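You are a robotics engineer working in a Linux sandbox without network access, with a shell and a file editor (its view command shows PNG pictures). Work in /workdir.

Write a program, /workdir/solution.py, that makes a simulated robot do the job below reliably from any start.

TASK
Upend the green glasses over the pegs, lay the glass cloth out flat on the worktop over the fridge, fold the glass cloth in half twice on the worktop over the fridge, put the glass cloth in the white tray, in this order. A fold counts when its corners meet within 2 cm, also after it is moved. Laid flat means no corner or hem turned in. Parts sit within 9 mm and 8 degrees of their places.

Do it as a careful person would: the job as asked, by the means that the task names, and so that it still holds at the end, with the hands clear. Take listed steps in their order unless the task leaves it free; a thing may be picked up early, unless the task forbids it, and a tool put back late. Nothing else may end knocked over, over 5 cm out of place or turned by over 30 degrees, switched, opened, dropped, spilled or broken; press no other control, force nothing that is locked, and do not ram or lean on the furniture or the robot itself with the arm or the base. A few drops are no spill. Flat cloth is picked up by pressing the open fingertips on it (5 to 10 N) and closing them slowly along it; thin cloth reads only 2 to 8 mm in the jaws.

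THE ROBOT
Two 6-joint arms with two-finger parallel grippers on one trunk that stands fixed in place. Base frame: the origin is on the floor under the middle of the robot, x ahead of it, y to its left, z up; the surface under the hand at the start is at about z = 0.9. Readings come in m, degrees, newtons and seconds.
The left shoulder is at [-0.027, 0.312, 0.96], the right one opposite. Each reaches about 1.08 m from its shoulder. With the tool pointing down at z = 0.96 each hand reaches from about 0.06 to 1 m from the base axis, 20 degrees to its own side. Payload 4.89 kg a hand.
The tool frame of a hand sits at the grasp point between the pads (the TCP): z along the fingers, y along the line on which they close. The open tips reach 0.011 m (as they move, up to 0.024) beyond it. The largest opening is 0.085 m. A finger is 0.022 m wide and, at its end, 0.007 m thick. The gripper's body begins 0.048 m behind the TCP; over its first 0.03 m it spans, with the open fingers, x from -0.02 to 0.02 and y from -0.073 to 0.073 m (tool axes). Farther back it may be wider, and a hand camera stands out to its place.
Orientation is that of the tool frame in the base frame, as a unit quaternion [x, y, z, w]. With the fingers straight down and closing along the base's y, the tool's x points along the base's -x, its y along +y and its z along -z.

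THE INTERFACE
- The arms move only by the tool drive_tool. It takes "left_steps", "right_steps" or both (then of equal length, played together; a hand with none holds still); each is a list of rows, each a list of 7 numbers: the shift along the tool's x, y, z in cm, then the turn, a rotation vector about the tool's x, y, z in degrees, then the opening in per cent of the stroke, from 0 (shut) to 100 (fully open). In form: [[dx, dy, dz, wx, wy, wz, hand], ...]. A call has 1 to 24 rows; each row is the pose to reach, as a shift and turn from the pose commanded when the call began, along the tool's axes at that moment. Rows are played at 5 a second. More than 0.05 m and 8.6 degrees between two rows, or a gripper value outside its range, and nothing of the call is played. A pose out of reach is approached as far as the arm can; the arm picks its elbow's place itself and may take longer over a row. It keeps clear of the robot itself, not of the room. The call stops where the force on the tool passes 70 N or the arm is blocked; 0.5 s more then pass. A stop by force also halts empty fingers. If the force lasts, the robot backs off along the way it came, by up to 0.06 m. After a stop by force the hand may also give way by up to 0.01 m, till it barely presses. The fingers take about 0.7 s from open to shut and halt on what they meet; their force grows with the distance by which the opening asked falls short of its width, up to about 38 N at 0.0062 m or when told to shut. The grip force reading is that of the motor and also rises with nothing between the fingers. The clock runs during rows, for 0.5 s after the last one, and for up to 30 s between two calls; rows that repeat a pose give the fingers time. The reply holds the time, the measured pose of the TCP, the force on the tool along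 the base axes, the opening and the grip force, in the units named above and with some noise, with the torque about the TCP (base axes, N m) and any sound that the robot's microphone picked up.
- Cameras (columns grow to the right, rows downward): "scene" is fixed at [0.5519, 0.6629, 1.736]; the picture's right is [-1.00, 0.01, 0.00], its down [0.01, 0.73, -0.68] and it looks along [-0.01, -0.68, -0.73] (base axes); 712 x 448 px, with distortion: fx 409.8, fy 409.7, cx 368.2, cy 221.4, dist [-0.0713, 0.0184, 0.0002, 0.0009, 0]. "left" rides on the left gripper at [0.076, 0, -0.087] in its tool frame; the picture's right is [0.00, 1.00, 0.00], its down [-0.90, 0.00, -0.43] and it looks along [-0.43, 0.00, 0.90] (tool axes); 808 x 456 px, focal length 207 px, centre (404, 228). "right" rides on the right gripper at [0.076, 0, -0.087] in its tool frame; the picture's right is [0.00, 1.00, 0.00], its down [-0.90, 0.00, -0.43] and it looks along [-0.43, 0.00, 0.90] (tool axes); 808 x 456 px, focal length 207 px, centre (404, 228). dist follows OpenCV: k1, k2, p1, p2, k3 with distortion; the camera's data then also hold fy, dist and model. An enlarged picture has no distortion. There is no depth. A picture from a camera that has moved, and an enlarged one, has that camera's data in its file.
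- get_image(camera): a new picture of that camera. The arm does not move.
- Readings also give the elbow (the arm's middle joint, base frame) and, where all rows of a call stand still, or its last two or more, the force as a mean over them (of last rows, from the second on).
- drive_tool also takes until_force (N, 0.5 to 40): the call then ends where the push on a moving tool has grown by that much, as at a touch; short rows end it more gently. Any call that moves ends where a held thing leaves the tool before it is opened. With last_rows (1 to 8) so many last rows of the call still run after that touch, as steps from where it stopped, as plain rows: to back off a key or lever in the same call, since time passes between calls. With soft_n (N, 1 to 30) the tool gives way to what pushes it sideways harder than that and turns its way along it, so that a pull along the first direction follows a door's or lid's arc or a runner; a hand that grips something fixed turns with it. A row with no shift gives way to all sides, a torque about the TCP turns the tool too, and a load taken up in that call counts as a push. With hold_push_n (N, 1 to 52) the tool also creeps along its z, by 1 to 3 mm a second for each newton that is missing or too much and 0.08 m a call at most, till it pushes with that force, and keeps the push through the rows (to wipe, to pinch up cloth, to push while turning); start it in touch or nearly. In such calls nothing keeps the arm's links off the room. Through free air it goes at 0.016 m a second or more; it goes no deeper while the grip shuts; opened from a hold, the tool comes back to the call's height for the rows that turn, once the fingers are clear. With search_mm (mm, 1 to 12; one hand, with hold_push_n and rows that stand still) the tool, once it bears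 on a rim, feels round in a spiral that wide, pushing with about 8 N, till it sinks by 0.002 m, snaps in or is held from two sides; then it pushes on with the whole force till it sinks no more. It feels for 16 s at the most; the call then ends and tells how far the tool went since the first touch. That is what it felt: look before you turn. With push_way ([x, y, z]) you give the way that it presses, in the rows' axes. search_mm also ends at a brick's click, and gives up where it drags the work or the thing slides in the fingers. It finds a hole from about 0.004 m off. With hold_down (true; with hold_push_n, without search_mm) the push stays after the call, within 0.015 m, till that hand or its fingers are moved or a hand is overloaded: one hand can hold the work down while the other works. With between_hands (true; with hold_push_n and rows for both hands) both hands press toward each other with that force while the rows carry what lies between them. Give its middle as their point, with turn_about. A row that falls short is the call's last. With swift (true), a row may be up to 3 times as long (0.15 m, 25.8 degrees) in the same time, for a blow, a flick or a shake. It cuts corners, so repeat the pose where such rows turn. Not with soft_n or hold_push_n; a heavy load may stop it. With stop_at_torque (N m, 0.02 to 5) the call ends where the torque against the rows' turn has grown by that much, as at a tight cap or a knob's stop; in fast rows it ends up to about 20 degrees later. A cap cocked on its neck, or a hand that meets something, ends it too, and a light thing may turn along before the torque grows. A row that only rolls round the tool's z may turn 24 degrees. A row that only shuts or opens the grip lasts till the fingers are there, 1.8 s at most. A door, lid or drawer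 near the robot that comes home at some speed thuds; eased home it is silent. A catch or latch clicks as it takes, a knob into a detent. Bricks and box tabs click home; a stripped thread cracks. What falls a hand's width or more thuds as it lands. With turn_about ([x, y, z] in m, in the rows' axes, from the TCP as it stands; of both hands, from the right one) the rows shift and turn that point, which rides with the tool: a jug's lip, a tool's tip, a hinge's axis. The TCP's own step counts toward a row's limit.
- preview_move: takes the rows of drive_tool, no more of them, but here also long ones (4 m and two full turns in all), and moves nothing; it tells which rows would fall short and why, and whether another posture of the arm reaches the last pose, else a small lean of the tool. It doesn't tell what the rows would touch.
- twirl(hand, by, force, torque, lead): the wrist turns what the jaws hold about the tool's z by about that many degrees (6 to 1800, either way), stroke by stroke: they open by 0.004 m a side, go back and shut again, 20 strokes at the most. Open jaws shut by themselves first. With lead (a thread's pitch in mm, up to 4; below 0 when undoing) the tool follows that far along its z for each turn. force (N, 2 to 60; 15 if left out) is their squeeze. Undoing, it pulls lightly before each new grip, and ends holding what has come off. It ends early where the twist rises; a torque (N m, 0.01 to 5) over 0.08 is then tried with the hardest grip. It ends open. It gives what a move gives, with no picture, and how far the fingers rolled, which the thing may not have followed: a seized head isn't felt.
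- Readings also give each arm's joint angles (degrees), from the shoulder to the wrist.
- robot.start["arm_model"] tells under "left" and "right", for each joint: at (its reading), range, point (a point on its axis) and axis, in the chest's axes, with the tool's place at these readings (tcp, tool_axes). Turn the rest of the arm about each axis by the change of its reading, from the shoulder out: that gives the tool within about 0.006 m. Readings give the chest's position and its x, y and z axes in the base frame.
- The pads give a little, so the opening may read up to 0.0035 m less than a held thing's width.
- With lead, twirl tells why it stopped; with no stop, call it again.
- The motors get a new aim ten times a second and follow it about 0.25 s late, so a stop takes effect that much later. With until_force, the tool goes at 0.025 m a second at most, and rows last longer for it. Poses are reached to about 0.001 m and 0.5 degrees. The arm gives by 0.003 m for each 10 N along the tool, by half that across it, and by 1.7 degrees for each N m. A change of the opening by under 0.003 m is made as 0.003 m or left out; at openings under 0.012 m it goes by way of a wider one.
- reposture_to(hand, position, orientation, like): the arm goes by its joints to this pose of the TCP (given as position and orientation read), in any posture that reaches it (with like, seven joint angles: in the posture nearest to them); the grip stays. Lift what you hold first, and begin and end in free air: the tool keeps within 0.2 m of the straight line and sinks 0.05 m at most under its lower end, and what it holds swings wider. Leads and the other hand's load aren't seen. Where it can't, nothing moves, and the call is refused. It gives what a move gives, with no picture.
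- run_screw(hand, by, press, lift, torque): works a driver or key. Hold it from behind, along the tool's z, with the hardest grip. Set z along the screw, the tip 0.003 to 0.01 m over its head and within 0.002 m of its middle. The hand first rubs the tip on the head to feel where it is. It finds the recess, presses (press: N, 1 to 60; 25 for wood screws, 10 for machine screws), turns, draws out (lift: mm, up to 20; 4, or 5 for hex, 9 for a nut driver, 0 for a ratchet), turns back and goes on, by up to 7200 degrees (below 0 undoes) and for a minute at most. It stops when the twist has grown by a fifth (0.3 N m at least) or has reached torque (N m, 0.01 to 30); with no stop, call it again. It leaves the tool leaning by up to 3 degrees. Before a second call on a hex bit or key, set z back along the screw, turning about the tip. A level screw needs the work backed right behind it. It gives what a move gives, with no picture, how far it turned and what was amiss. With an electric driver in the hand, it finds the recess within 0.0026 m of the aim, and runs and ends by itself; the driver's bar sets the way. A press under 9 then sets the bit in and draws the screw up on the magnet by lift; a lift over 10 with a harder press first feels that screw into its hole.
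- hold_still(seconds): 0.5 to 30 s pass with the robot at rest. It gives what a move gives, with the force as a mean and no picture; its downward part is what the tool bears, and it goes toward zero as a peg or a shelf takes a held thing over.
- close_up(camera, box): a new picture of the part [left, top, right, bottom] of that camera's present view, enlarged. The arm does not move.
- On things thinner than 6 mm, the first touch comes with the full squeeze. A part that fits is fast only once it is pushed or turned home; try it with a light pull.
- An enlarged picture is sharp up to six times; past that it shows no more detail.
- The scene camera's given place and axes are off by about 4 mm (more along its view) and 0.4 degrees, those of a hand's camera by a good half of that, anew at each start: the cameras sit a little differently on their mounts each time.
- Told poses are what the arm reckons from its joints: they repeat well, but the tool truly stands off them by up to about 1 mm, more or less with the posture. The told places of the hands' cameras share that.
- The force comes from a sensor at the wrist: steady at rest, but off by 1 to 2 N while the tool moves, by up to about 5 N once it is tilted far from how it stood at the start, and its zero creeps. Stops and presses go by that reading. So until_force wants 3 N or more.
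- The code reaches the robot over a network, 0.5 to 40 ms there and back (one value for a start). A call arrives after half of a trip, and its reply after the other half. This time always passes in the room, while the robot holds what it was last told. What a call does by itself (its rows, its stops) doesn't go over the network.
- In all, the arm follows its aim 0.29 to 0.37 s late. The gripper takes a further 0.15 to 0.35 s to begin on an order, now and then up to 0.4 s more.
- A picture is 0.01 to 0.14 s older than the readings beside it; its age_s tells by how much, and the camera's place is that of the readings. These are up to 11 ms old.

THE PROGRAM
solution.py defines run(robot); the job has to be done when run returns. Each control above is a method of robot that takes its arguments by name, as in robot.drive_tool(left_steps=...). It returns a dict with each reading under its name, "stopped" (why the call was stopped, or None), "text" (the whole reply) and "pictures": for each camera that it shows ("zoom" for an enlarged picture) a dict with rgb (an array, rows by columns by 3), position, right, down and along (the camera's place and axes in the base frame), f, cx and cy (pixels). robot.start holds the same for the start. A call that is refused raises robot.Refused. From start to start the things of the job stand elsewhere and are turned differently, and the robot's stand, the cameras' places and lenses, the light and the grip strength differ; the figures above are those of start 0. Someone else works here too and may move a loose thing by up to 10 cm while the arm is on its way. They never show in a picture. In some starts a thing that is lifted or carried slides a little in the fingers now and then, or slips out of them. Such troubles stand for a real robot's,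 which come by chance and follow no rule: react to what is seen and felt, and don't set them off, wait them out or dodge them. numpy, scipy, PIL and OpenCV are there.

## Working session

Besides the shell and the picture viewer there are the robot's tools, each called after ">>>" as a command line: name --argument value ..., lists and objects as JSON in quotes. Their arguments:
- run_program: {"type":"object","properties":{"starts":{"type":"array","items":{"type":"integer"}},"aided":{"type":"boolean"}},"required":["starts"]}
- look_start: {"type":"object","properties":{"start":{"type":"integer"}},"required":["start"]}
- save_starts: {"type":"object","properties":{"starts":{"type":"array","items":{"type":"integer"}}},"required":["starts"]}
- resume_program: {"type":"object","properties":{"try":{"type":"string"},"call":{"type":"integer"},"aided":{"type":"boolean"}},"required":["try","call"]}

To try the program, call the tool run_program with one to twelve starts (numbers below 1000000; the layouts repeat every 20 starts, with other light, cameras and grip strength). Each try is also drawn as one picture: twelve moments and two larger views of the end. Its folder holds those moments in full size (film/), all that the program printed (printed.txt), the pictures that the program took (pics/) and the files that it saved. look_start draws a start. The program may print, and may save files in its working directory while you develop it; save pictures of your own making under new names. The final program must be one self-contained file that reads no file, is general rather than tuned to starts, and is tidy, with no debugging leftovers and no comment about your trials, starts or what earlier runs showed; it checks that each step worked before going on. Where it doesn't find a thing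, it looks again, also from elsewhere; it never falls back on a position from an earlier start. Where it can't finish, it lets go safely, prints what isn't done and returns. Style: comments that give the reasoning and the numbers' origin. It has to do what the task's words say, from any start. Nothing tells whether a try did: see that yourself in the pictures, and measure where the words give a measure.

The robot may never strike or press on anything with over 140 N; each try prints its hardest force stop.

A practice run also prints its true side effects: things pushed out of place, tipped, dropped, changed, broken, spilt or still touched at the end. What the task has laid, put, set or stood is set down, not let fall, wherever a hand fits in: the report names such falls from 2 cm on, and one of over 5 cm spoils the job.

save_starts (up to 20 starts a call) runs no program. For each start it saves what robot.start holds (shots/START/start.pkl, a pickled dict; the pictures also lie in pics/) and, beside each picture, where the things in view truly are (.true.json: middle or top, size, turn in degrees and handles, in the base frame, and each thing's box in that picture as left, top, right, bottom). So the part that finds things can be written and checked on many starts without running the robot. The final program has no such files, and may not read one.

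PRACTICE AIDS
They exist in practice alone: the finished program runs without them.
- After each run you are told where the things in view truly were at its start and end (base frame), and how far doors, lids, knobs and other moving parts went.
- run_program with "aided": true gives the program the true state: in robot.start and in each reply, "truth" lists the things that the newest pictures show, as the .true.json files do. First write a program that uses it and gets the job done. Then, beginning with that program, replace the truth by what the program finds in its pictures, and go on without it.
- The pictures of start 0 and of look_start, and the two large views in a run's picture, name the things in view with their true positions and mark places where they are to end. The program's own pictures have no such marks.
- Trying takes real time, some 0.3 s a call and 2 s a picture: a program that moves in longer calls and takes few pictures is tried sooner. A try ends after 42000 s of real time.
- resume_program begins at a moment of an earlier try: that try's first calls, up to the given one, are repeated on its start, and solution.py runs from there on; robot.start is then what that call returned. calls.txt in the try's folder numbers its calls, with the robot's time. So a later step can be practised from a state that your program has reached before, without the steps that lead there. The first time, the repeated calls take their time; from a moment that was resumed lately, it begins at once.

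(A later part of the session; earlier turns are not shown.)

```bash
cd /workdir && sed -n 1,290p src/e_cloth.py
```

```text
# The cloth, measured flat; and where it is worked on: on the worktop over the fridge (x 0.32 to 0.82,
# y -0.24 to 0.36), as far from the peg board's side as the reach of both hands allows.
CLOTH_LENGTH, CLOTH_WIDTH = 0.44, 0.32
HANGING = np.array([0.5, 0.06, 0.36])
WORKTOP = Map((FRONT_EDGE + 0.005, 0.83), (-0.58, 0.39))
LOOKOUTS = {"left": Pose([0.57, 0.21, 1.26], down()), "right": Pose([0.56, -0.23, 1.25], down())}
ASIDE = Pose([0.45, -0.3, 1.2], down(45))
SURVEY_BOXES = {"left": [104, 0, 604, 282], "right": [204, 0, 704, 282]}

# Two ways to take a corner, as (the hand's turn against the diagonal, depth along it, opening).
# Closed along the diagonal, the jaws raise a pleat from which the cloth hangs smooth, and which they can
# draw out again on the bare worktop. Closed across it, they fold the corner into a little fin and take
# all its layers; the tip stays at the fingers' edge, where it can be placed on other cloth.
PLEAT, BUNCH, PINCH_PUSH = (90, 0.042, 0.052), (0, 0.026, 0.066), 7
VARIANT = {"rounds": 9}  # dev
# Empty jaws read 0. A fresh pinch under 1.4 mm has only the hem's rim and will not last.
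HOLDS_CLOTH, GOOD_PINCH = 0.0008, 0.0014
# A hem that juts 18 mm over the worktop's edge droops by only 6 mm, so a finger gets under it. The
# jaws take it 22 mm inside its corners, pointing 35 degrees forward: more, and the elbows fold up.
OVERHANG, GRIP_INSIDE, SCOOP_TILT = 0.018, 0.022, 35
# Pressed with 9 N, the cloth follows the fingers to within 3 mm.
SHOVE_PUSH, SHOVE_LAG = 9, 0.003
SLACK = {1: 0.004, 2: 0.010}
SIGNS = {"left": 1, "right": -1}


class Hem:
    """Two hands that hold the ends of an edge and move as one.

    `line` is the heading from the right hand to the left one, `twists` are the hands' yaws against it.
    """

    def __init__(self, grips, twists, leans=None):
        across = grips["left"] - grips["right"]
        self.middle, self.half = (grips["left"] + grips["right"]) / 2, norm(across) / 2
        self.line = 90 + wrapped(bearing(across) - 90)
        self.twists, self.leans = twists, leans or dict.fromkeys(SIDES, 0.0)

    def poses(self, middle, height, line=90.0, tilt=0.0, half=None):
        """Both hands, with their fingertips this high over the worktop; `tilt` leans them forward for reach."""
        return {side: fingertips_at(at(middle, TABLE + height) + sign * (half or self.half) * heading(line),
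                                    spin(Y, -tilt) @ down(line + self.twists[side], self.leans[side]))
                for side, sign in zip(SIDES, (1, -1))}


def by_side(stations):
    return {side: [station[side] for station in stations] for side in stations[0]}


def lower_finger_at(place, R, opening):
    """The pose that puts the tip of a tilted hand's lower pad there."""
    return fingertips_at(place + opening / 2 * R[:, 1] * np.sign(R[2, 1]), R, opening)


class ClothWork:
    """Spreads the cloth, folds it twice and lays it in the tray."""

    def __init__(self, body, tray, posts):
        self.body, self.tray, self.posts = body, tray, posts
        self.last_held, self.missed = [], []

    # Looking

    def withdraw(self):
        """Both hands to their lookouts, each turning the way round that leaves the most room."""
        body, options = self.body, []
        for turns in itertools.product((0, 180), repeat=2):
            ways = {}
            for side, turn in zip(SIDES, turns):
                raised = body.aim[side].shifted(max(0.0, TABLE + 0.14 - body.aim[side].p[2]) * Z)
                halfway = raised.toward(LOOKOUTS[side], 0.5)
                ways[side] = [raised, Pose(halfway.p, spin(Z, turn) @ halfway.R), LOOKOUTS[side]]
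            options.append((min(body.room(ways, 0.03, self.posts), 0.01) - sum(turns) * 1e-5, len(options), ways))
        body.opening.update(left=0.0, right=0.0)
        body.go(**max(options)[2])

    def survey(self):
        """Look at the worktop with both hands' cameras."""
        body = self.body
        self.withdraw()
        pictures = [body.look(side, SURVEY_BOXES[side]) for side in SIDES]
        self.tray = find_tray(pictures[1:], self.tray)
        outline = pale_outline(pictures, WORKTOP, self.tray.covers(WORKTOP.xy, 0.035))
        if outline is None:
            raise Trouble("the cloth is not in sight")
        sheet = Sheet(outline, pictures)
        dev_sheet(body, sheet)  # dev
        return sheet

    def sharpened(self, corner, pictures, reach):
        """The corner with its tip as near pictures show it, or None if it is not within reach of its old place."""
        area = Map.around(corner.p + 0.02 * corner.inward, reach + 0.05)
        outline = pale_outline(pictures, area, self.tray.covers(area.xy, 0.012))
        if outline is None:
            return None
        seen = outline[np.argmin(outline @ corner.inward)]
        print("   tip", mm(corner.p), mm(seen))  # dev
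        return corner.moved(seen) if norm(seen - corner.p) < reach else None

    # Gripping

    @staticmethod
    def approach(corner, yaw, grip):
        """Two places to look at a corner from, far enough apart to tell glare from cloth, and the way down on it."""
        _, depth, opening = grip
        return [fingertips_at(at(corner.p + inside * corner.inward, TABLE + height), down(yaw), opening)
                for inside, height in ((depth - 0.05, 0.14), (depth + 0.006, 0.085), (depth, 0.025), (depth, 0.006))]

    def pinch(self, corners, yaws, grip, first_reach=0.025):
        """Look at the corners from close by, then press the open fingers down and close them slowly."""
        body, opening = self.body, grip[2]
        for reach in (first_reach, 0.05, 0.05):
            pictures = {side: [] for side in corners}
            body.opening.update(dict.fromkeys(corners, opening))
            for station in (0, 1):
                body.go(**{side: self.approach(corner, yaws[side], grip)[station] for side, corner in corners.items()})
                for side in corners:
                    pictures[side].insert(0, body.look(side))
            seen = {side: self.sharpened(corner, pictures[side], reach) for side, corner in corners.items()}
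            if None in seen.values():
                self.missed += [corners[side].p for side in seen if seen[side] is None]
                raise Trouble("a corner of the cloth is not where it was")
            corners = seen
            body.go(**{side: self.approach(corner, yaws[side], grip)[2:] for side, corner in corners.items()})
            self.work_jaws(corners, [opening] * 4 + [*np.arange(opening - 0.006, 0.011, -0.006), 0, 0], PINCH_PUSH)
            dev(body, "pinched")  # dev
            corners = {side: corner for side, corner in corners.items() if body.width(side) < GOOD_PINCH}
            if not corners:
                return
            self.work_jaws(corners, np.linspace(0.012, opening, 6), 3)
            body.go(**{side: body.aim[side].shifted(0.06 * Z) for side in corners})
        self.missed += [corner.p for corner in corners.values()]
        raise Trouble("the fingers do not catch the cloth")

    def hopeless(self, corner):
        """Whether two tries at this place have come to nothing."""
        return sum(norm(corner.p - place) < 0.015 for place in self.missed) >= 2

    def work_jaws(self, sides, openings, push=None):
        """Move the jaws while the fingertips stay at their height, or keep pressing with `push`."""
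        body = self.body
        tracks = {side: [(body.aim[side].back(tip(opening) - tip(body.opening[side])), opening) for opening in openings]
                  for side in sides}
        stopped = body.play(tracks, **({"hold_push_n": push} if push else {}))
        if stopped:
            raise Trouble(stopped)

    def holds(self, side):
        return self.body.opening[side] == 0 and HOLDS_CLOTH < self.body.width(side) < 0.025

    def check_hold(self):
        if not all(map(self.holds, SIDES)):
            raise Trouble("the cloth is not in the fingers")

    def carry(self, stations, step=0.03):
        self.body.go(step=step, **by_side(stations))
        self.check_hold()

    def stretch(self, hem, middle, height, longest, tilt=0.0):
        """Part the hands till the edge pulls; ease it by the 3 mm that each hand runs on after that."""
        body = self.body
        body.play(body.tracks(by_side([hem.poses(middle, height, tilt=tilt, half=longest / 2)]), 0.0022), until_force=3)
        self.check_hold()
        hem.half = norm(body.fingertips("left") - body.fingertips("right")) / 2 - 0.003
        print("   span", round(2 * hem.half, 3), body.force("left"), body.force("right"))  # dev

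    def let_go(self, opening=0.045):
        self.work_jaws(SIDES, [*np.linspace(0.012, opening, 4), opening, opening])
        self.body.go(step=0.025, **{side: self.body.aim[side].shifted(0.07 * Z) for side in SIDES})

    # Laying out flat

    def slide(self, sheet):
        """Press on the heap and draw it toward the worktop's middle: the corners that trail behind come open.

        Beyond about 0.24 m, half the cloth's diagonal, they would be drawn together again.
        """
        body, shift = self.body, np.array([0.49, 0.04]) - sheet.middle
        way, far = unit(shift), min(norm(shift), 0.24)
        start = sheet.middle - 0.03 * way + (0.05, 0)
        R = down(90 + wrapped(2 * (bearing(way) - 90)) / 2)
        body.opening["right"] = STROKE
        body.go(left=Pose([0.45, 0.42, 1.22], down()),
                right=[fingertips_at(at(start, TABLE + up), R, STROKE) for up in (0.17, 0.025)])
        lengths = [0] * 7 + [*np.linspace(0.02, far, 12), far]
        body.play({"right": [(body.aim["right"].shifted(length * at(way, 0)), STROKE) for length in lengths]}, hold_push_n=3)

    def plan_hold(self, pairs, grip):
        """Of the ways to take a pair of corners, hang the cloth from them and drape it, the best one that has room.

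        pairs holds (merit, a, b), where a's first edge leads to b.
        """
        options = []
        for (merit, a, b), left_holds_a, flips in itertools.product(pairs, (True, False), itertools.product((0, 180), repeat=2)):
            turn = abs(wrapped(bearing(a.p - b.p) + (-90 if left_holds_a else 90)))
            if turn < 120:
                # With its camera outside the corner a hand sees the tip best.
                options.append((merit - sum(flips) / 900 - turn / 400, a, b, left_holds_a, flips))
        for _, a, b, left_holds_a, flips in sorted(options, key=lambda option: -option[0]):
            corners = dict(zip(SIDES, (a, b) if left_holds_a else (b, a)))
            yaws = {side: wrapped(corners[side].heading + grip[0] + flip) for side, flip in zip(SIDES, flips)}
            hem = Hem({side: corner.p + grip[1] * corner.inward for side, corner in corners.items()}, {})
            if hem.half < 0.09:
                continue
            for side, corner, back in zip(SIDES, corners.values(), (180, 0)):
                hem.twists[side] = yaws[side] - hem.line - wrapped(corner.edge(corner is a) + back - hem.line)
            rise = [hem.poses(hem.middle + share * (HANGING[:2] - hem.middle), up * HANGING[2], hem.line + turn * (90 - hem.line))
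                    for share, up, turn in ((0, 0.17, 0), (0.5, 0.45, 0.1), (0.8, 0.72, 0.55), (1, 1, 1))]
            onward = by_side(rise + self.draping(hem, 0.175)[::3])
            ways = {side: self.approach(corners[side], yaws[side], grip)[::3] + onward[side] for side in SIDES}
            room = self.body.room(ways, grip[2], self.posts)
            if room > 0.012 and self.body.in_reach(ways, grip[2]):
                print("   option", left_holds_a, flips, round(hem.line), round(room, 3))  # dev
                return corners, yaws, hem, rise
        return None

    def neighbours(self, sheet):
        """Pairs of open corners that seem to share an edge, with their merits."""
        pairs = []
        for a, b in itertools.permutations([c for c in sheet.corners if c.free > 0.03 and not self.hopeless(c)], 2):
            way = unit(b.p - a.p)
            facing = heading(a.edge(True))[:2] @ way - heading(b.edge(False))[:2] @ way
            # Neighbours are mirror images of each other. A long edge leaves less to hang, and what
            # is still amiss lies along the edge that was not held last.
            near = norm(b.p - a.p) < 0.025 + (CLOTH_LENGTH if a.long_first else CLOTH_WIDTH)
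            if near and facing > (1.85 if a.long_first == b.long_first else -0.5):
                again = sum(norm(corner.p - place) < 0.08 for corner in (a, b) for place in self.last_held)
                pairs.append((facing + a.long_first + 40 * min(a.free, b.free, 0.06) - 0.7 * again, a, b))
        return pairs

    def far_ends(self, sheet):
        """Pairs of spurs far apart. Hung from any two corners, even opposite ones, the cloth bares the other two."""
        spurs = [spur for spur in sheet.spurs() if not self.hopeless(spur)]
        worth = {spur: 4 * (spur.free - 0.03) + 0.2 * any(norm(spur.p - corner.p) < 0.02 for corner in sheet.corners)
                 - 0.15 * any(norm(spur.p - place) < 0.08 for place in self.last_held) for spur in spurs}
        return [(10 * (norm(b.p - a.p) + worth[a] + worth[b]), a, b) for a, b in itertools.combinations(spurs, 2)
                if norm(b.p - a.p) + worth[a] + worth[b] > 0.25]

    @staticmethod
    def draping(hem, half):
        """The way on which the hanging cloth is laid toward the robot; the span tells which edge is held.

        A hem that lands curled under stays so, for cloth clings to cloth; so it is first drawn along
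        while it barely touches, and then laid down at 45 degrees.
        """
        start, y, drop, lean = (0.69, HANGING[1], CLOTH_WIDTH, 20) if half > 0.15 else (0.73, 0.1, CLOTH_LENGTH, 42)
        return [hem.poses((x, y), up, tilt=tilt, half=half) for x, up, tilt in (
            (start, drop, lean), (start - 0.1, drop - 0.08, lean / 2), (0.395, 0.05, 0), (0.35, 0.008, 0))]

    def spread(self, pairs, grip):
        """Hang the cloth from two corners and drape it over the worktop. False if no pair has room."""
        plan = self.plan_hold(pairs, grip)
        if plan is None:
            return False
        corners, yaws, hem, rise = plan
        self.pinch(corners, yaws, grip)
        self.carry(rise)
        self.stretch(hem, HANGING[:2], HANGING[2], 0.5)
        dev(self.body, "hang")  # dev
        self.carry(self.draping(hem, hem.half))
        dev(self.body, "laid")  # dev
        self.last_held = [self.body.fingertips(side)[:2] for side in SIDES]
        self.let_go()
        return True

    @staticmethod
    def trail(side, yaw):
        """The ways on which one hand draws the hanging cloth out along the worktop, while the other keeps aside."""
        sign = 1 if side == "left" else -1
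        R = down(wrapped(180 * round((yaw + 90 * sign) / 180) - 90 * sign))
        return {side: [fingertips_at(at(xy, TABLE + height), R) for xy, height in (((0.45, -0.08 * sign), 0.4), ((0.5, 0.29 * sign), 0.007))],
                SIDES[sign > 0]: [Pose([0.45, -0.42 * sign, 1.22], down())]}

    def lay_trail(self, side):
        ways = self.trail(side, bearing(-self.body.aim[side].R[:, 0]))
        self.body.go(**{other: way for other, way in ways.items() if other != side})
        self.body.go(**{side: ways[side]})
        self.last_held = [self.body.fingertips(side)[:2]]
        self.work_jaws([side], np.linspace(0.012, 0.045, 5))

    def draw_out(self, sheet):
        """Lift a heap by one spur and trail it out: what hangs lowest is always a corner."""
        for spur, side, flip in itertools.product(sheet.spurs(), SIDES, (0, 180)):
            yaw = wrapped(spur.heading + flip)
            ways, lift = self.trail(side, yaw), fingertips_at(at(spur.p, TABLE + 0.15), down(yaw))
            ways[side][:0] = self.approach(spur, yaw, BUNCH)[::3] + [lift]
            if not self.hopeless(spur) and self.body.room(ways, BUNCH[2], self.posts) > 0.012:
                self.body.go(**{other: way for other, way in ways.items() if other != side})
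```

```bash
cd /workdir && sed -n 290,530p src/e_cloth.py; cat exp/dev.py exp/e36.py; cat mk.sh
```

```text
                self.body.go(**{other: way for other, way in ways.items() if other != side})
                self.pinch({side: spur}, {side: yaw}, BUNCH)
                self.body.go(**{side: lift})
                return self.lay_trail(side)
        self.slide(sheet)

    def put_down(self):
        """After a mishap: lay down whatever the hands still hold, and let go."""
        body = self.body
        body.note(body.robot.hold_still(seconds=0.5))
        holding = [side for side in SIDES if self.holds(side)]
        if not holding:
            return
        middle = np.mean([body.fingertips(side) for side in holding], 0)
        if len(holding) == 1 and middle[2] > TABLE + 0.12:
            return self.lay_trail(holding[0])
        if middle[2] > TABLE + 0.04:
            # Drawn along while it sinks, the cloth lands stretched out and not in a heap.
            shift = at((0.66 if middle[0] < 0.55 else 0.42, np.clip(middle[1], 0.0, 0.12)), TABLE + 0.012) - middle
            body.play(body.tracks({side: [body.aim[side].shifted(shift * (1, 1, side in holding))] for side in SIDES}))
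        body.jaws(**dict.fromkeys(holding, 0.04))

    def iron(self, sheet):
        """Press by the far hem, push all the rest over the front edge and draw it back.

        Pleats and turned-in corners drop open as they hang. The hands press throughout: on its own, a
        cloth that overhangs by half slides off.
        """
        far = {"left": sheet.ends[3].p, "right": sheet.ends[2].p}
        self.shove_hem(far, -0.08, [(FRONT_EDGE + 0.145, HANGING[1])] * 2 + [(0.67, HANGING[1])])

    def lay_flat(self):
        """Work on the cloth till it lies flat with a long hem in front."""
        ironed = 0
        for _ in range(VARIANT["rounds"]):
            sheet, just_ironed = self.survey(), ironed % 2
            if sheet.is_flat() and sheet.width > sheet.depth:
                return sheet
            try:
                if sheet.middle[1] < -0.15 or sheet.outline[:, 1].min() < -0.33:
                    self.slide(sheet)
                elif sheet.area > 0.6 * CLOTH_LENGTH * CLOTH_WIDTH and ironed < 6:
                    if sheet.depth > sheet.width or just_ironed:
                        self.turn(sheet, -90, 0.1)
                    else:
                        self.iron(sheet)
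                    ironed += sheet.width > sheet.depth
                elif self.spread(self.neighbours(sheet), PLEAT) or self.spread(self.far_ends(sheet), BUNCH):
                    ironed = 0
                else:
                    self.draw_out(sheet)
            except Trouble as trouble:
                print("   mishap", trouble)  # dev
                self.put_down()
        raise Trouble("the cloth does not come flat")

    # Shoving

    def press(self, sides):
        """Let the open hands sink till they bear on the cloth."""
        for _ in range(3):
            self.work_jaws(sides, [STROKE] * 6, SHOVE_PUSH)
            if all(self.body.force(side)[2] > SHOVE_PUSH / 2 for side in sides):
                return
        raise Trouble("the fingers do not reach the cloth")

    def shove(self, presses, pivot, way):
        """Press open fingertips on the cloth and slide it: its layers cling together better than to the wood.

        presses holds each hand's place and yaw; `way` lists where the cloth's point `pivot` goes, and its turn there.
        """
        body = self.body

        def hands(place, turn, level):
            R = spin(Z, turn)
            return {side: fingertips_at(at(place, level[side]) + R @ at(xy - pivot, 0), R @ down(yaw), STROKE)
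                    for side, (xy, yaw) in presses.items()}

        body.opening.update(dict.fromkeys(presses, STROKE))
        body.go(**by_side([hands(pivot, 0, dict.fromkeys(presses, TABLE + up)) for up in (0.07, 0.014)]))
        self.press(presses)
        steps = [np.r_[pivot, 0.0]]
        for place, turn in way:
            change = np.r_[place, turn] - steps[-1]
            count = math.ceil(max(norm(change[:2]) / 0.012, abs(change[2]) / (10 - 2.5 * len(presses)), 2))
            steps += list(steps[-1] + np.linspace(0, change, count + 1)[1:])
        for part in np.array_split(steps[1:] + steps[-1:], math.ceil(len(steps) / 24)):
            level = {side: body.fingertips(side)[2] for side in presses}
            tracks = by_side([hands(step[:2], step[2], level) for step in part])
            stopped = body.play({side: [(pose, STROKE) for pose in tracks[side]] for side in presses}, hold_push_n=SHOVE_PUSH)
            if stopped:
                raise Trouble(stopped)
        dev(body, "shoved")  # dev
        body.go(**{side: body.aim[side].shifted(0.07 * Z) for side in presses})

    def shove_hem(self, ends, ahead, goals):
        """Press this far ahead of a hem, which runs from ends["right"] to ends["left"]; slide its middle to the goals, square."""
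        middle, across = (ends["left"] + ends["right"]) / 2, ends["left"] - ends["right"]
        line, half = bearing(across), norm(across) / 2
        inside = middle + ahead * heading(line - 90)[:2]
        if half > 0.13:
            presses = {side: (inside + sign * (half - 0.06) * unit(across), line + 90 + 90 * sign) for side, sign in SIGNS.items()}
        else:
            presses = {"left": (inside, line - 90)}
            self.body.go(right=ASIDE)
        self.shove(presses, middle, [(goal, wrapped(90 - line)) for goal in goals])

    def jut(self, ends, y, leans):
        """Shove the near hem over the worktop's edge; gives the places of its ends, and the cameras' errors along x."""
        body, goal, half = self.body, np.array([FRONT_EDGE - OVERHANG, y]), norm(ends["left"] - ends["right"]) / 2
        for _ in range(2):
            self.shove_hem(ends, 0.09, [goal + SHOVE_LAG * unit(goal - (ends["left"] + ends["right"]) / 2)])
            body.opening.update(left=STROKE, right=STROKE)
            body.go(**{side: fingertips_at(at((FRONT_EDGE + 0.005, y + sign * (half - GRIP_INSIDE)), TABLE + 0.08),
                                           down(-90 * sign, max(leans[side], 0)), STROKE) for side, sign in SIGNS.items()})
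            seen = {side: find_overhang(body.look(side, [224, 90, 584, 293]), goal + (0, sign * half), sign)
                    for side, sign in SIGNS.items()}
            if None in seen.values():
                raise Trouble("the hem does not lie over the worktop's edge")
            ends, errors = [{side: seen[side][i] for side in SIDES} for i in (0, 1)]
            dev(body, f"edge {mm(errors.values())} {mm(ends['left'])} {mm(ends['right'])}")  # dev
            if all(abs(end[0] - goal[0]) < 0.007 for end in ends.values()):
                break
        return ends, errors

    # Folding

    def scoop(self, ends, leans):
        """Take the jutting hem by its faces at both ends and draw it taut."""
        body = self.body
        grips = {side: np.array([FRONT_EDGE - 0.004, ends[side][1] - sign * GRIP_INSIDE]) for side, sign in SIGNS.items()}
        hem = Hem(grips, {"left": -180, "right": 0}, leans)
        axes = {side: pose.R for side, pose in hem.poses(hem.middle, 0, tilt=SCOOP_TILT).items()}

        def fingers(back, up, opening=STROKE):
            return {side: lower_finger_at(at(grips[side] - (back, 0), TABLE + up), axes[side], opening) for side in SIDES}

        # The lower fingers sink in front of the hem, go under it and lift it, 4 mm clear of the edge.
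        body.go(**by_side([fingers(0.031, 0.025), fingers(0.031, -0.01)]))
        body.go(step=0.012, **by_side([fingers(0.021, -0.031), fingers(0.005, -0.031)]))
        body.go(step=0.006, **by_side([fingers(0.004, 0), fingers(0, 0.004)]))
        openings = [*np.arange(STROKE - 0.008, 0.012, -0.008), 0, 0, 0]
        body.play({side: [(fingers(0, 0.004, opening)[side], opening) for opening in openings] for side in SIDES})
        dev(body, "scooped")  # dev
        self.check_hold()
        self.carry([hem.poses(hem.middle + (0.015, 0), 0.04, tilt=20)], 0.02)
        self.stretch(hem, hem.middle + (0.015, 0), 0.04, 2 * hem.half + 0.06, 20)
        return hem

    def slip_out(self, opening, by):
        """Open with the lower finger at rest, and draw the fingers out from under the hem."""
        body = self.body
        lower = {side: body.aim[side].back(-tip(0)) for side in SIDES}
        body.play({side: [(lower_finger_at(pose.p, pose.R, opening), opening)] * 3 for side, pose in lower.items()})
        body.go(step=0.008, **{side: body.aim[side].shifted(by) for side in SIDES})
        body.go(**{side: body.aim[side].shifted(0.08 * Z) for side in SIDES})

    def fold(self, sheet, layers):
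        """Bring the near hem over the top onto the far one."""
        body, width, length = self.body, sheet.width, sheet.depth
        # A wide hem has to lie about the robot's middle, for the elbows' sake. The far hem is drawn back
        # to where the hands, tilted over it at the end, are in reach and clear of the glasses.
        y, far = 0.085 - 0.16 * width, 0.385 + 0.44 * length
        leans = dict.fromkeys(SIDES, -8 if width > 0.35 else 0 if width > 0.2 else 12)
        ends, errors = self.jut(sheet.near_ends(), y, leans)
        hem = self.scoop(ends, leans)
        free, goal, line = length - 0.015, np.array([far, hem.middle[1]]), 90.0

        def over(back, up, tilt):
            return hem.poses(goal - back * heading(line - 90)[:2], up, line, tilt)

        # Drawn along at a quarter of its length over the worktop, the cloth trails by 0.9 of that length.
        self.carry([over(0.9 * free, 0.25 * free, 5)], 0.015)
        dev(body, "drawn")  # dev
        # From here on the hands keep just as far from the crease-to-be as the upper half is long.
        self.carry([over(0.695 * free, 0.373 * free, 8), over(0.485 * free, 0.508 * free, 0)], 0.02)
        lying = {}
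        for side, sign in SIGNS.items():
            guess = Corner(goal + (0, sign * width / 2), -135 * sign)
            lying[side] = self.sharpened(guess, [body.look_at(side, guess.p)], 0.05)
        if None in lying.values():
            raise Trouble("the cloth's far corners are not in sight")
        # Each hand ends as far short of its far corner as the hem it holds has jutted out.
        places = {side: lying[side].p - (errors[side] + FRONT_EDGE - ends[side][0] + SLACK[layers], 0) for side in SIDES}
        goal, line = (places["left"] + places["right"]) / 2, bearing(places["left"] - places["right"])
        dev(body, "apex")  # dev
        self.carry([over(0.288 * free, 0.356 * free, -15), over(0.007, 0.04, -35)], 0.02)
        self.carry([over(0.002, 0.009 + 0.003 * layers, -45)], 0.01)
        dev(body, "down")  # dev
        self.slip_out(0.024, (0.035, 0, 0.012))
        dev(body, "released")  # dev

    def turn(self, sheet, degrees, y):
        """Turn the cloth on the worktop, by a quarter or a half, so that it ends square and clear of the front edge."""
        half, axis = max(sheet.sides) / 2, sheet.yaw + (90 if sheet.width > sheet.depth else 0)
        if half > 0.18:
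            # The left hand takes the end that is on the left before the turn, or will be after it.
            arm = (half - 0.065) * heading(axis if sheet.width > sheet.depth else axis + 180)[:2]
            presses = {side: (sheet.middle + sign * arm, axis) for side, sign in SIGNS.items()}
        else:
            presses = {"left": (sheet.middle, axis - 90)}
            self.body.go(right=ASIDE)
        self.shove(presses, sheet.middle, [((max(FRONT_EDGE + half + 0.015, 0.45), y), degrees - sheet.yaw)])

    # Into the tray

    def put_in_tray(self, sheet):
        """Carry the packet by the edge with its loose corners, and lay it in from the tray's far end.

        The wall is right beside the tray, so both hands lean away from it.
        """
        body, tray = self.body, self.tray
        leans = {"left": 24, "right": 0}
        hem = self.scoop(self.jut(sheet.near_ends(), -0.06, leans)[0], leans)
        free = max(sheet.sides) - 0.015
        goal = tray.middle - (free / 2 - 0.0075) * tray.axes[0] + 0.004 * tray.axes[1]

        def over(ahead, up, tilt):
            return hem.poses(goal + ahead * tray.axes[0], up, 90 + tray.yaw, tilt)

        self.carry([hem.poses(hem.middle + (0.05, 0), 0.13, tilt=15), hem.poses(hem.middle + (0.15, -0.03), free + 0.06, tilt=15)])
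        dev(body, "hanging")  # dev
        hem.leans = {"left": 40, "right": -27}
        self.carry([hem.poses((0.52, -0.3), free + 0.06, tilt=25), over(free + 0.012, free + 0.055, 35)])
        dev(body, "over")  # dev
        self.carry([over(free + 0.012, free + 0.02, 35), over(0.6 * free, 0.7 * free, 35), over(0.03, 0.06, 25)], 0.02)
        dev(body, "sinking")  # dev
        self.carry([over(0, 0.016, 20)], 0.01)
        dev(body, "laid")  # dev
        self.slip_out(0.03, (-0.018, 0, 0.016))
        body.go(left=[body.aim["left"].shifted([0, 0.2, 0.1]), Pose([0.45, 0.15, 1.2], down())])
        body.go(right=[Pose([0.5, -0.4, 1.15], down(60)), Pose([0.54, -0.45, 1.15], down())])
        body.look("right", [204, 20, 604, 245])  # dev
        dev(body, "end")  # dev


import pickle
np.set_printoptions(precision=3, suppress=True, linewidth=200)
def mm(p): return '('+','.join(f'{v*1000:.0f}' for v in p)+')'
def things(r):
    T=r.get('truth',[]); return T['things'] if isinstance(T,dict) else T
def dev(b,n='',crops=()):
    for s in crops: b.look(s,[264,160,544,318])
    if 'truth' in b.last: b.note(b.robot.get_image(camera='scene'))
    t=[t for t in things(b.last) if t['name']=='glass cloth']
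    print(f"{b.last['time']:.0f} {n}",*[f"{s[0].upper()}{mm(b.fingertips(s)-TABLE*Z)}w{b.width(s)*1000:.1f}" for s in SIDES],*(['T',t[0]['lies_open'],*[mm(np.array(c)-TABLE*Z) for c in t[0]['own_corners']],gaps(t[0]['own_corners'])] if t else []))
def gaps(C):
    C=np.array(C); d=lambda i,j: round(1000*norm(C[i]-C[j]))
    return f"G {d(0,1)} {d(3,2)} all {max(d(i,j) for i in range(4) for j in range(i))}" if max(d(0,1),d(3,2))<100 else ''
def peek(b,S,which=range(4)):
    for e in [S.ends[i] for i in which]:
        s='left' if e.p[1]>.04 else 'right'; u,v=S.pictures[SIDES.index(s)].pixels(at(e.p+.025*e.inward,TABLE))*500/808+SURVEY_BOXES[s][:2]
        u,v=np.clip(u,70,738),np.clip(v,40,416); b.look(s,[u-68,v-38,u+68,v+38])
def dev_sheet(b,S):
    print('   S',round(S.area/.44/.32,3),mm(S.sides),*[f"{mm(c.p)}{c.heading:.0f}{'L' if c.long_first else 'S'}{c.free*1000:.0f}" for c in S.corners]); dev(b,'survey')
def resumed(robot):
    if 'arm_model' not in robot.start:
        s=pickle.load(open('/workdir/shots/0/start.pkl','rb'))
        robot.start={**s,**robot.hold_still(seconds=0.5)}
    b=Body(robot); b.note(robot.get_image(camera='scene')); return b
class FakeTray:
    middle=np.array([.454,-.483]); yaw=-1
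    def covers(s,xy,m): return (np.abs(xy[...,0]-.454)<.1325+m)&(np.abs(xy[...,1]+.483)<.1+m)
POSTS0=[(.817,-.118,1.056),(.838,-.186,1.056),(.862,-.252,1.056)]
import json,builtins
LOG=open('log.txt','w'); _tr=open('truth.jsonl','w')
def print(*a): builtins.print(*a,file=LOG,flush=True)
def say(*a): builtins.print(*a,flush=True); print(*a)
def dev_glass(b,n):
    T=things(b.last); _tr.write(json.dumps(dict(n=n,t=b.last['time'],things=[t for t in T if 'juice' in t['name'] or 'peg' in t['name'] or t['name']=='white tray'],L=[b.pose('left').p.tolist(),b.pose('left').R.tolist(),b.width('left')],R=[b.pose('right').p.tolist(),b.pose('right').R.tolist(),b.width('right')]))+'\n'); _tr.flush()
    s='left' if n=='rolled' else 'right'; P=b.pose(s)
    G=sorted([t for t in T if 'juice' in t['name']],key=lambda t:norm(np.array(t['centre'])-P.p))
    print(f"{b.last['time']:.0f} {n} w {b.width('left')*1000:.0f} {b.width('right')*1000:.0f}",*([mm(P.R.T@(np.array(G[0]['centre'])-P.p)),'tilt',G[0]['tilt']] if G and n!='survey' else []))

import os,re
def start_number(robot):
    m=re.search(r'start(\d+)',os.getcwd()+' '+os.path.realpath('log.txt'))
    if m: return int(m.group(1))
    b=[t for t in things(robot.start) if t['name']=='peg board'][0]['centre']
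    B=[[t for c in ('scene','right') for t in json.load(open(f'/workdir/shots/{s}/pics/000_{c}.true.json'))['things'] if t['name']=='peg board'][0]['centre'] for s in range(20)]
    return int(np.linalg.norm(np.array(B)-b,axis=1).argmin())
import traceback
import traceback
def run(robot):
    b=Body(robot); G=GlassWork(b); n=start_number(robot); VARIANT['rounds']=10
    tray=find_tray([Picture(robot.start['pictures']['right'])])
    try:
        G.upend_all(); print('filled',len(G.filled),len(G.standing))
        W=ClothWork(b,tray,G.upended())
        print('== flat'); S=W.lay_flat()
        print('== fold1'); W.fold(S,1); S=W.survey(); peek(b,S,(2,3)); W.turn(S,-90,.06); S=W.survey()
        print('== fold2'); W.fold(S,2); S=W.survey(); peek(b,S,(2,3))
        print('== tray'); W.turn(S,180 if S.depth>S.width else -90,-.03); S=W.survey(); W.put_in_tray(S)
    except Exception as e:
        say('TROUBLE',repr(e)[:100],round(b.last['time'])); print(traceback.format_exc()[-900:]); print(b.last['text'][:300]); dev(b,'trouble')
#!/bin/bash
# mk.sh [experiment]: joins the parts (and an experiment's run) into solution.py
cd /workdir; cat src/*.py $@ > solution.py; python3 -m py_compile solution.py
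```

```bash
cd /workdir && cat src/d_glass.py
```

```text
# One hand cannot upend a glass between its neighbours and the wall. So the right hand lifts it by its
# top, the left one takes its middle here and rolls it over, and the right one takes it back by its foot.
# At this height the turning glass and both hands pass over any glass that still stands.
MEETING = Pose([0.55, -0.02, 1.125], down(-70, 52))
UPWARD = -MEETING.R[:, 0]
MEETING_AXES = np.array([MEETING.R[:, 1], np.cross(UPWARD, MEETING.R[:, 1]), UPWARD]).T
# From these two places the right hand's camera sees every rim from nearly above, and the whole board.
GLASS_LOOKOUTS = Pose([0.63, -0.19, 1.23], down()), Pose([0.73, -0.41, 1.21], down())
# 10 mm under the glass's width gives the full squeeze, and little to undo if nothing is there.
GRIP_OPENING = 0.038


def meeting(lean, off=0.0):
    """The right hand at the upper end of the glass whose middle is at the meeting place, or `off` it."""
    return Pose(MEETING.p + UPWARD * (GLASS_HEIGHT / 2 - GRIP_DEPTH + off), MEETING_AXES @ down(0, lean))


def rolled(degrees):
    return Pose(MEETING.p, MEETING.R @ spin(Z, -degrees))


class GlassWork:
    """Upends the glasses over the pegs."""

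    def __init__(self, body):
        self.body, self.board, self.lean = body, None, 0.0
        self.filled, self.standing, self.missed = [], [], []
        self.hub_joints = body.arms["right"].solve(stack([Pose(HUB, down())]), body.joints("right")[None])[0][0]

    @functools.cache
    def approaches(self, post, opening, leans=LEANS):
        return Approaches(self.body.arms["right"], self.hub_joints, post, post[2], opening, leans)

    @staticmethod
    def post(xy, level):
        """A glass as (x, y, top), rounded to 4 mm so that the ways worked out for it serve again after the next look."""
        return (*np.round(xy / 0.004) * 0.004, level + GLASS_HEIGHT)

    def upended(self):
        return [self.post(self.board.peg(j), BOARD_TOP) for j in self.filled]

    def holds(self, side):
        return GRIP_OPENING + 0.003 < self.body.width(side) < 2 * GLASS_RADIUS + 0.006

    def check_hold(self, side):
        if not self.holds(side):
            raise Trouble("the %s hand holds no glass" % side)

    def grip(self, side):
        self.body.jaws(4, **{side: GRIP_OPENING})
        self.check_hold(side)

    def survey(self):
        """Find the board and the upright glasses, and see that those put on the pegs are there."""
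        body, pictures = self.body, []
        body.opening["right"] = 0.0
        for lookout in sorted(GLASS_LOOKOUTS, key=lambda lookout: norm(lookout.p - body.aim["right"].p)):
            body.go(right=lookout)
            pictures.append(body.look("right", [144, 0, 664, 294]))
            dev_glass(body, "survey")  # dev
        self.board = find_board(pictures, self.board)
        if self.board is None:
            raise Trouble("the peg board is not in sight")
        self.standing = find_glasses(pictures, self.board)
        self.filled = [j for j in self.filled if not seen_bare(pictures, self.board.peg(j))]
        print("   seen", mm(self.board.middle), round(self.board.yaw, 1), *map(mm, self.standing), self.filled)  # dev

    def take(self, xy, yaw):
        """Lift a glass by its top, looking twice on the way down in case it has been moved."""
        body, R = self.body, down(yaw, self.lean)
        body.opening["right"] = TAKE_OPENING
        for height in (CARRY, TABLE + GLASS_HEIGHT + 0.05):
            body.go(right=Pose(at(xy, height), R))
            seen = find_rim(body.look("right"), xy)
            dev_glass(body, "hover")  # dev
            # If two surveys in a row find it at the same place, it is the near look that errs.
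            if seen is None and all(norm(xy - place) > 0.006 for place in self.missed):
                self.missed.append(xy)
                raise Trouble("the glass is no longer where it stood")
            # From low down a leaning hand sees the rim too flatly to place it better.
            xy = seen if height == CARRY and seen is not None else xy
        on = Pose(at(xy, TABLE + GLASS_HEIGHT - GRIP_DEPTH), R)
        if body.play(body.tracks({"right": [on]}, 0.01), until_force=6):
            raise Trouble("the fingers met something above the glass")
        self.grip("right")
        body.go(right=[on.shifted(0.02 * Z), Pose(at(xy, CARRY), R), Pose(HUB, down(0, self.lean))])
        self.check_hold("right")

    def turn_over(self, new_lean):
        body, lean = self.body, self.lean
        body.go(right=[meeting(lean, 0.03), meeting(lean)])
        body.go(step=0.025, left=MEETING)
        self.grip("left")
        body.jaws(right=TAKE_OPENING)
        body.go(right=[meeting(lean, 0.09), meeting(new_lean, 0.09)])
        body.go(turn=15, left=[rolled(90), rolled(180)])
        self.check_hold("left")
        body.look("right"); dev_glass(body, "rolled")  # dev
        body.go(step=0.02, right=meeting(new_lean))
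        self.grip("right")
        self.lean = new_lean
        body.jaws(left=TAKE_OPENING)
        body.go(left=rolled(180).back(0.12))
        body.go(turn=15, left=[rolled(90).back(0.12), MEETING.back(0.12)])
        body.go(right=meeting(new_lean, 0.03))

    def hover(self, xy, level):
        """Carry the held glass over a place, with the hand turned so that it will have room down there."""
        others = [self.post(place, TABLE) for place in self.standing] + self.upended()
        yaw = self.approaches(self.post(xy, level), LEAVE_OPENING, (self.lean,)).best(others)[2]
        self.body.go(right=Pose(at(xy, CARRY), down(yaw, self.lean)))
        self.check_hold("right")

    def set_down(self, level):
        """Lower the held glass till it touches; let go only if it then stands on this level."""
        body, over, seat = self.body, self.body.aim["right"], level + GLASS_HEIGHT - GRIP_DEPTH
        touched = body.play(body.tracks({"right": [Pose(at(over.p, seat - 0.03), over.R)]}, 0.005), until_force=5)
        print("   seat", round(1000 * (body.pose("right").p[2] - seat)), body.force("right"), bool(touched))  # dev
        self.check_hold("right")
        # The glass may have slid up to 3 cm in the fingers; a touch above that is a peg's head.
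        stands = bool(touched) and body.pose("right").p[2] < seat + 0.03
        if stands:
            body.jaws(right=LEAVE_OPENING)
        body.go(right=over)
        return stands

    def put(self, peg):
        """Set the glass over a peg, looking on the way in case the board has been moved."""
        body = self.body
        for _ in range(4):
            body.go(right=Pose(HUB, down(0, self.lean)))
            board, pictures = self.board, [body.look("right")]
            dev_glass(body, "hub")  # dev
            self.hover(board.peg(peg), BOARD_TOP)
            self.board = find_board(pictures + [body.look("right")], board)
            dev_glass(body, "over peg")  # dev
            if self.board is board and self.set_down(BOARD_TOP):
                self.filled.append(peg)
                return
        raise Trouble("the glass does not go over its peg")

    def recover(self, xy):
        """After a mishap: get both hands clear, and put a glass that is still held back on the worktop."""
        body = self.body
        body.note(body.robot.hold_still(seconds=0.5))
        held = [side for side in SIDES if body.opening[side] == GRIP_OPENING and self.holds(side)]
        if "right" not in held:
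            body.jaws(right=TAKE_OPENING)
            body.go(right=Pose(at(body.aim["right"].p, CARRY), body.aim["right"].R))
        if held == ["left"]:
            body.go(step=0.02, left=[Pose([0.55, 0.25, z], down(110)) for z in (1.1, TABLE + GLASS_RADIUS + 0.002)])
        body.jaws(left=TAKE_OPENING)
        if norm(body.aim["left"].p - MEETING.back(0.12).p) > 0.05:
            body.go(left=body.aim["left"].back(0.12))
        body.go(left=[rolled(90).back(0.12), MEETING.back(0.12)])
        if "right" in held:
            body.go(right=[Pose(at(body.aim["right"].p, CARRY), body.aim["right"].R), Pose(HUB, down(0, self.lean))])
            self.hover(xy, TABLE)
            if not self.set_down(TABLE):
                raise Trouble("the glass cannot be set down")

    def upend_one(self):
        free = [j for j in range(len(PEG_STEPS)) if j not in self.filled]
        glasses = [self.post(xy, TABLE) for xy in self.standing]
        pegs = [self.post(self.board.peg(j), BOARD_TOP) for j in free]
        takes = [self.approaches(post, TAKE_OPENING) for post in glasses]
        puts = [self.approaches(post, LEAVE_OPENING) for post in pegs]
        i, j = plan_order(takes, puts, glasses, pegs, self.upended())
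        others = glasses[:i] + glasses[i + 1:] + self.upended()
        (_, gap, yaw, lean), new_lean = takes[i].best(others), puts[j].best(others)[3]
        print("glass", mm(self.standing[i]), round(gap, 3), yaw, lean, "peg", free[j], np.array(puts[j].best(others)[1:]))  # dev
        xy, self.lean = self.standing.pop(i), lean
        try:
            self.take(xy, yaw)
            self.turn_over(new_lean)
            self.put(free[j])
        except Trouble as trouble:
            say("glass:", str(trouble)[:60])  # dev
            self.recover(xy)

    def upend_all(self):
        body = self.body
        body.opening["left"] = TAKE_OPENING
        body.go(left=[Pose([0.45, 0.2, 1.22], down(-30, 20)), MEETING.back(0.12)])
        for _ in range(14):
            self.survey()
            if not self.standing or len(self.filled) == len(PEG_STEPS):
                break
            self.upend_one()
        body.go(left=[Pose([0.45, 0.2, 1.22], down(-30, 20)), LOOKOUTS["left"]])
```

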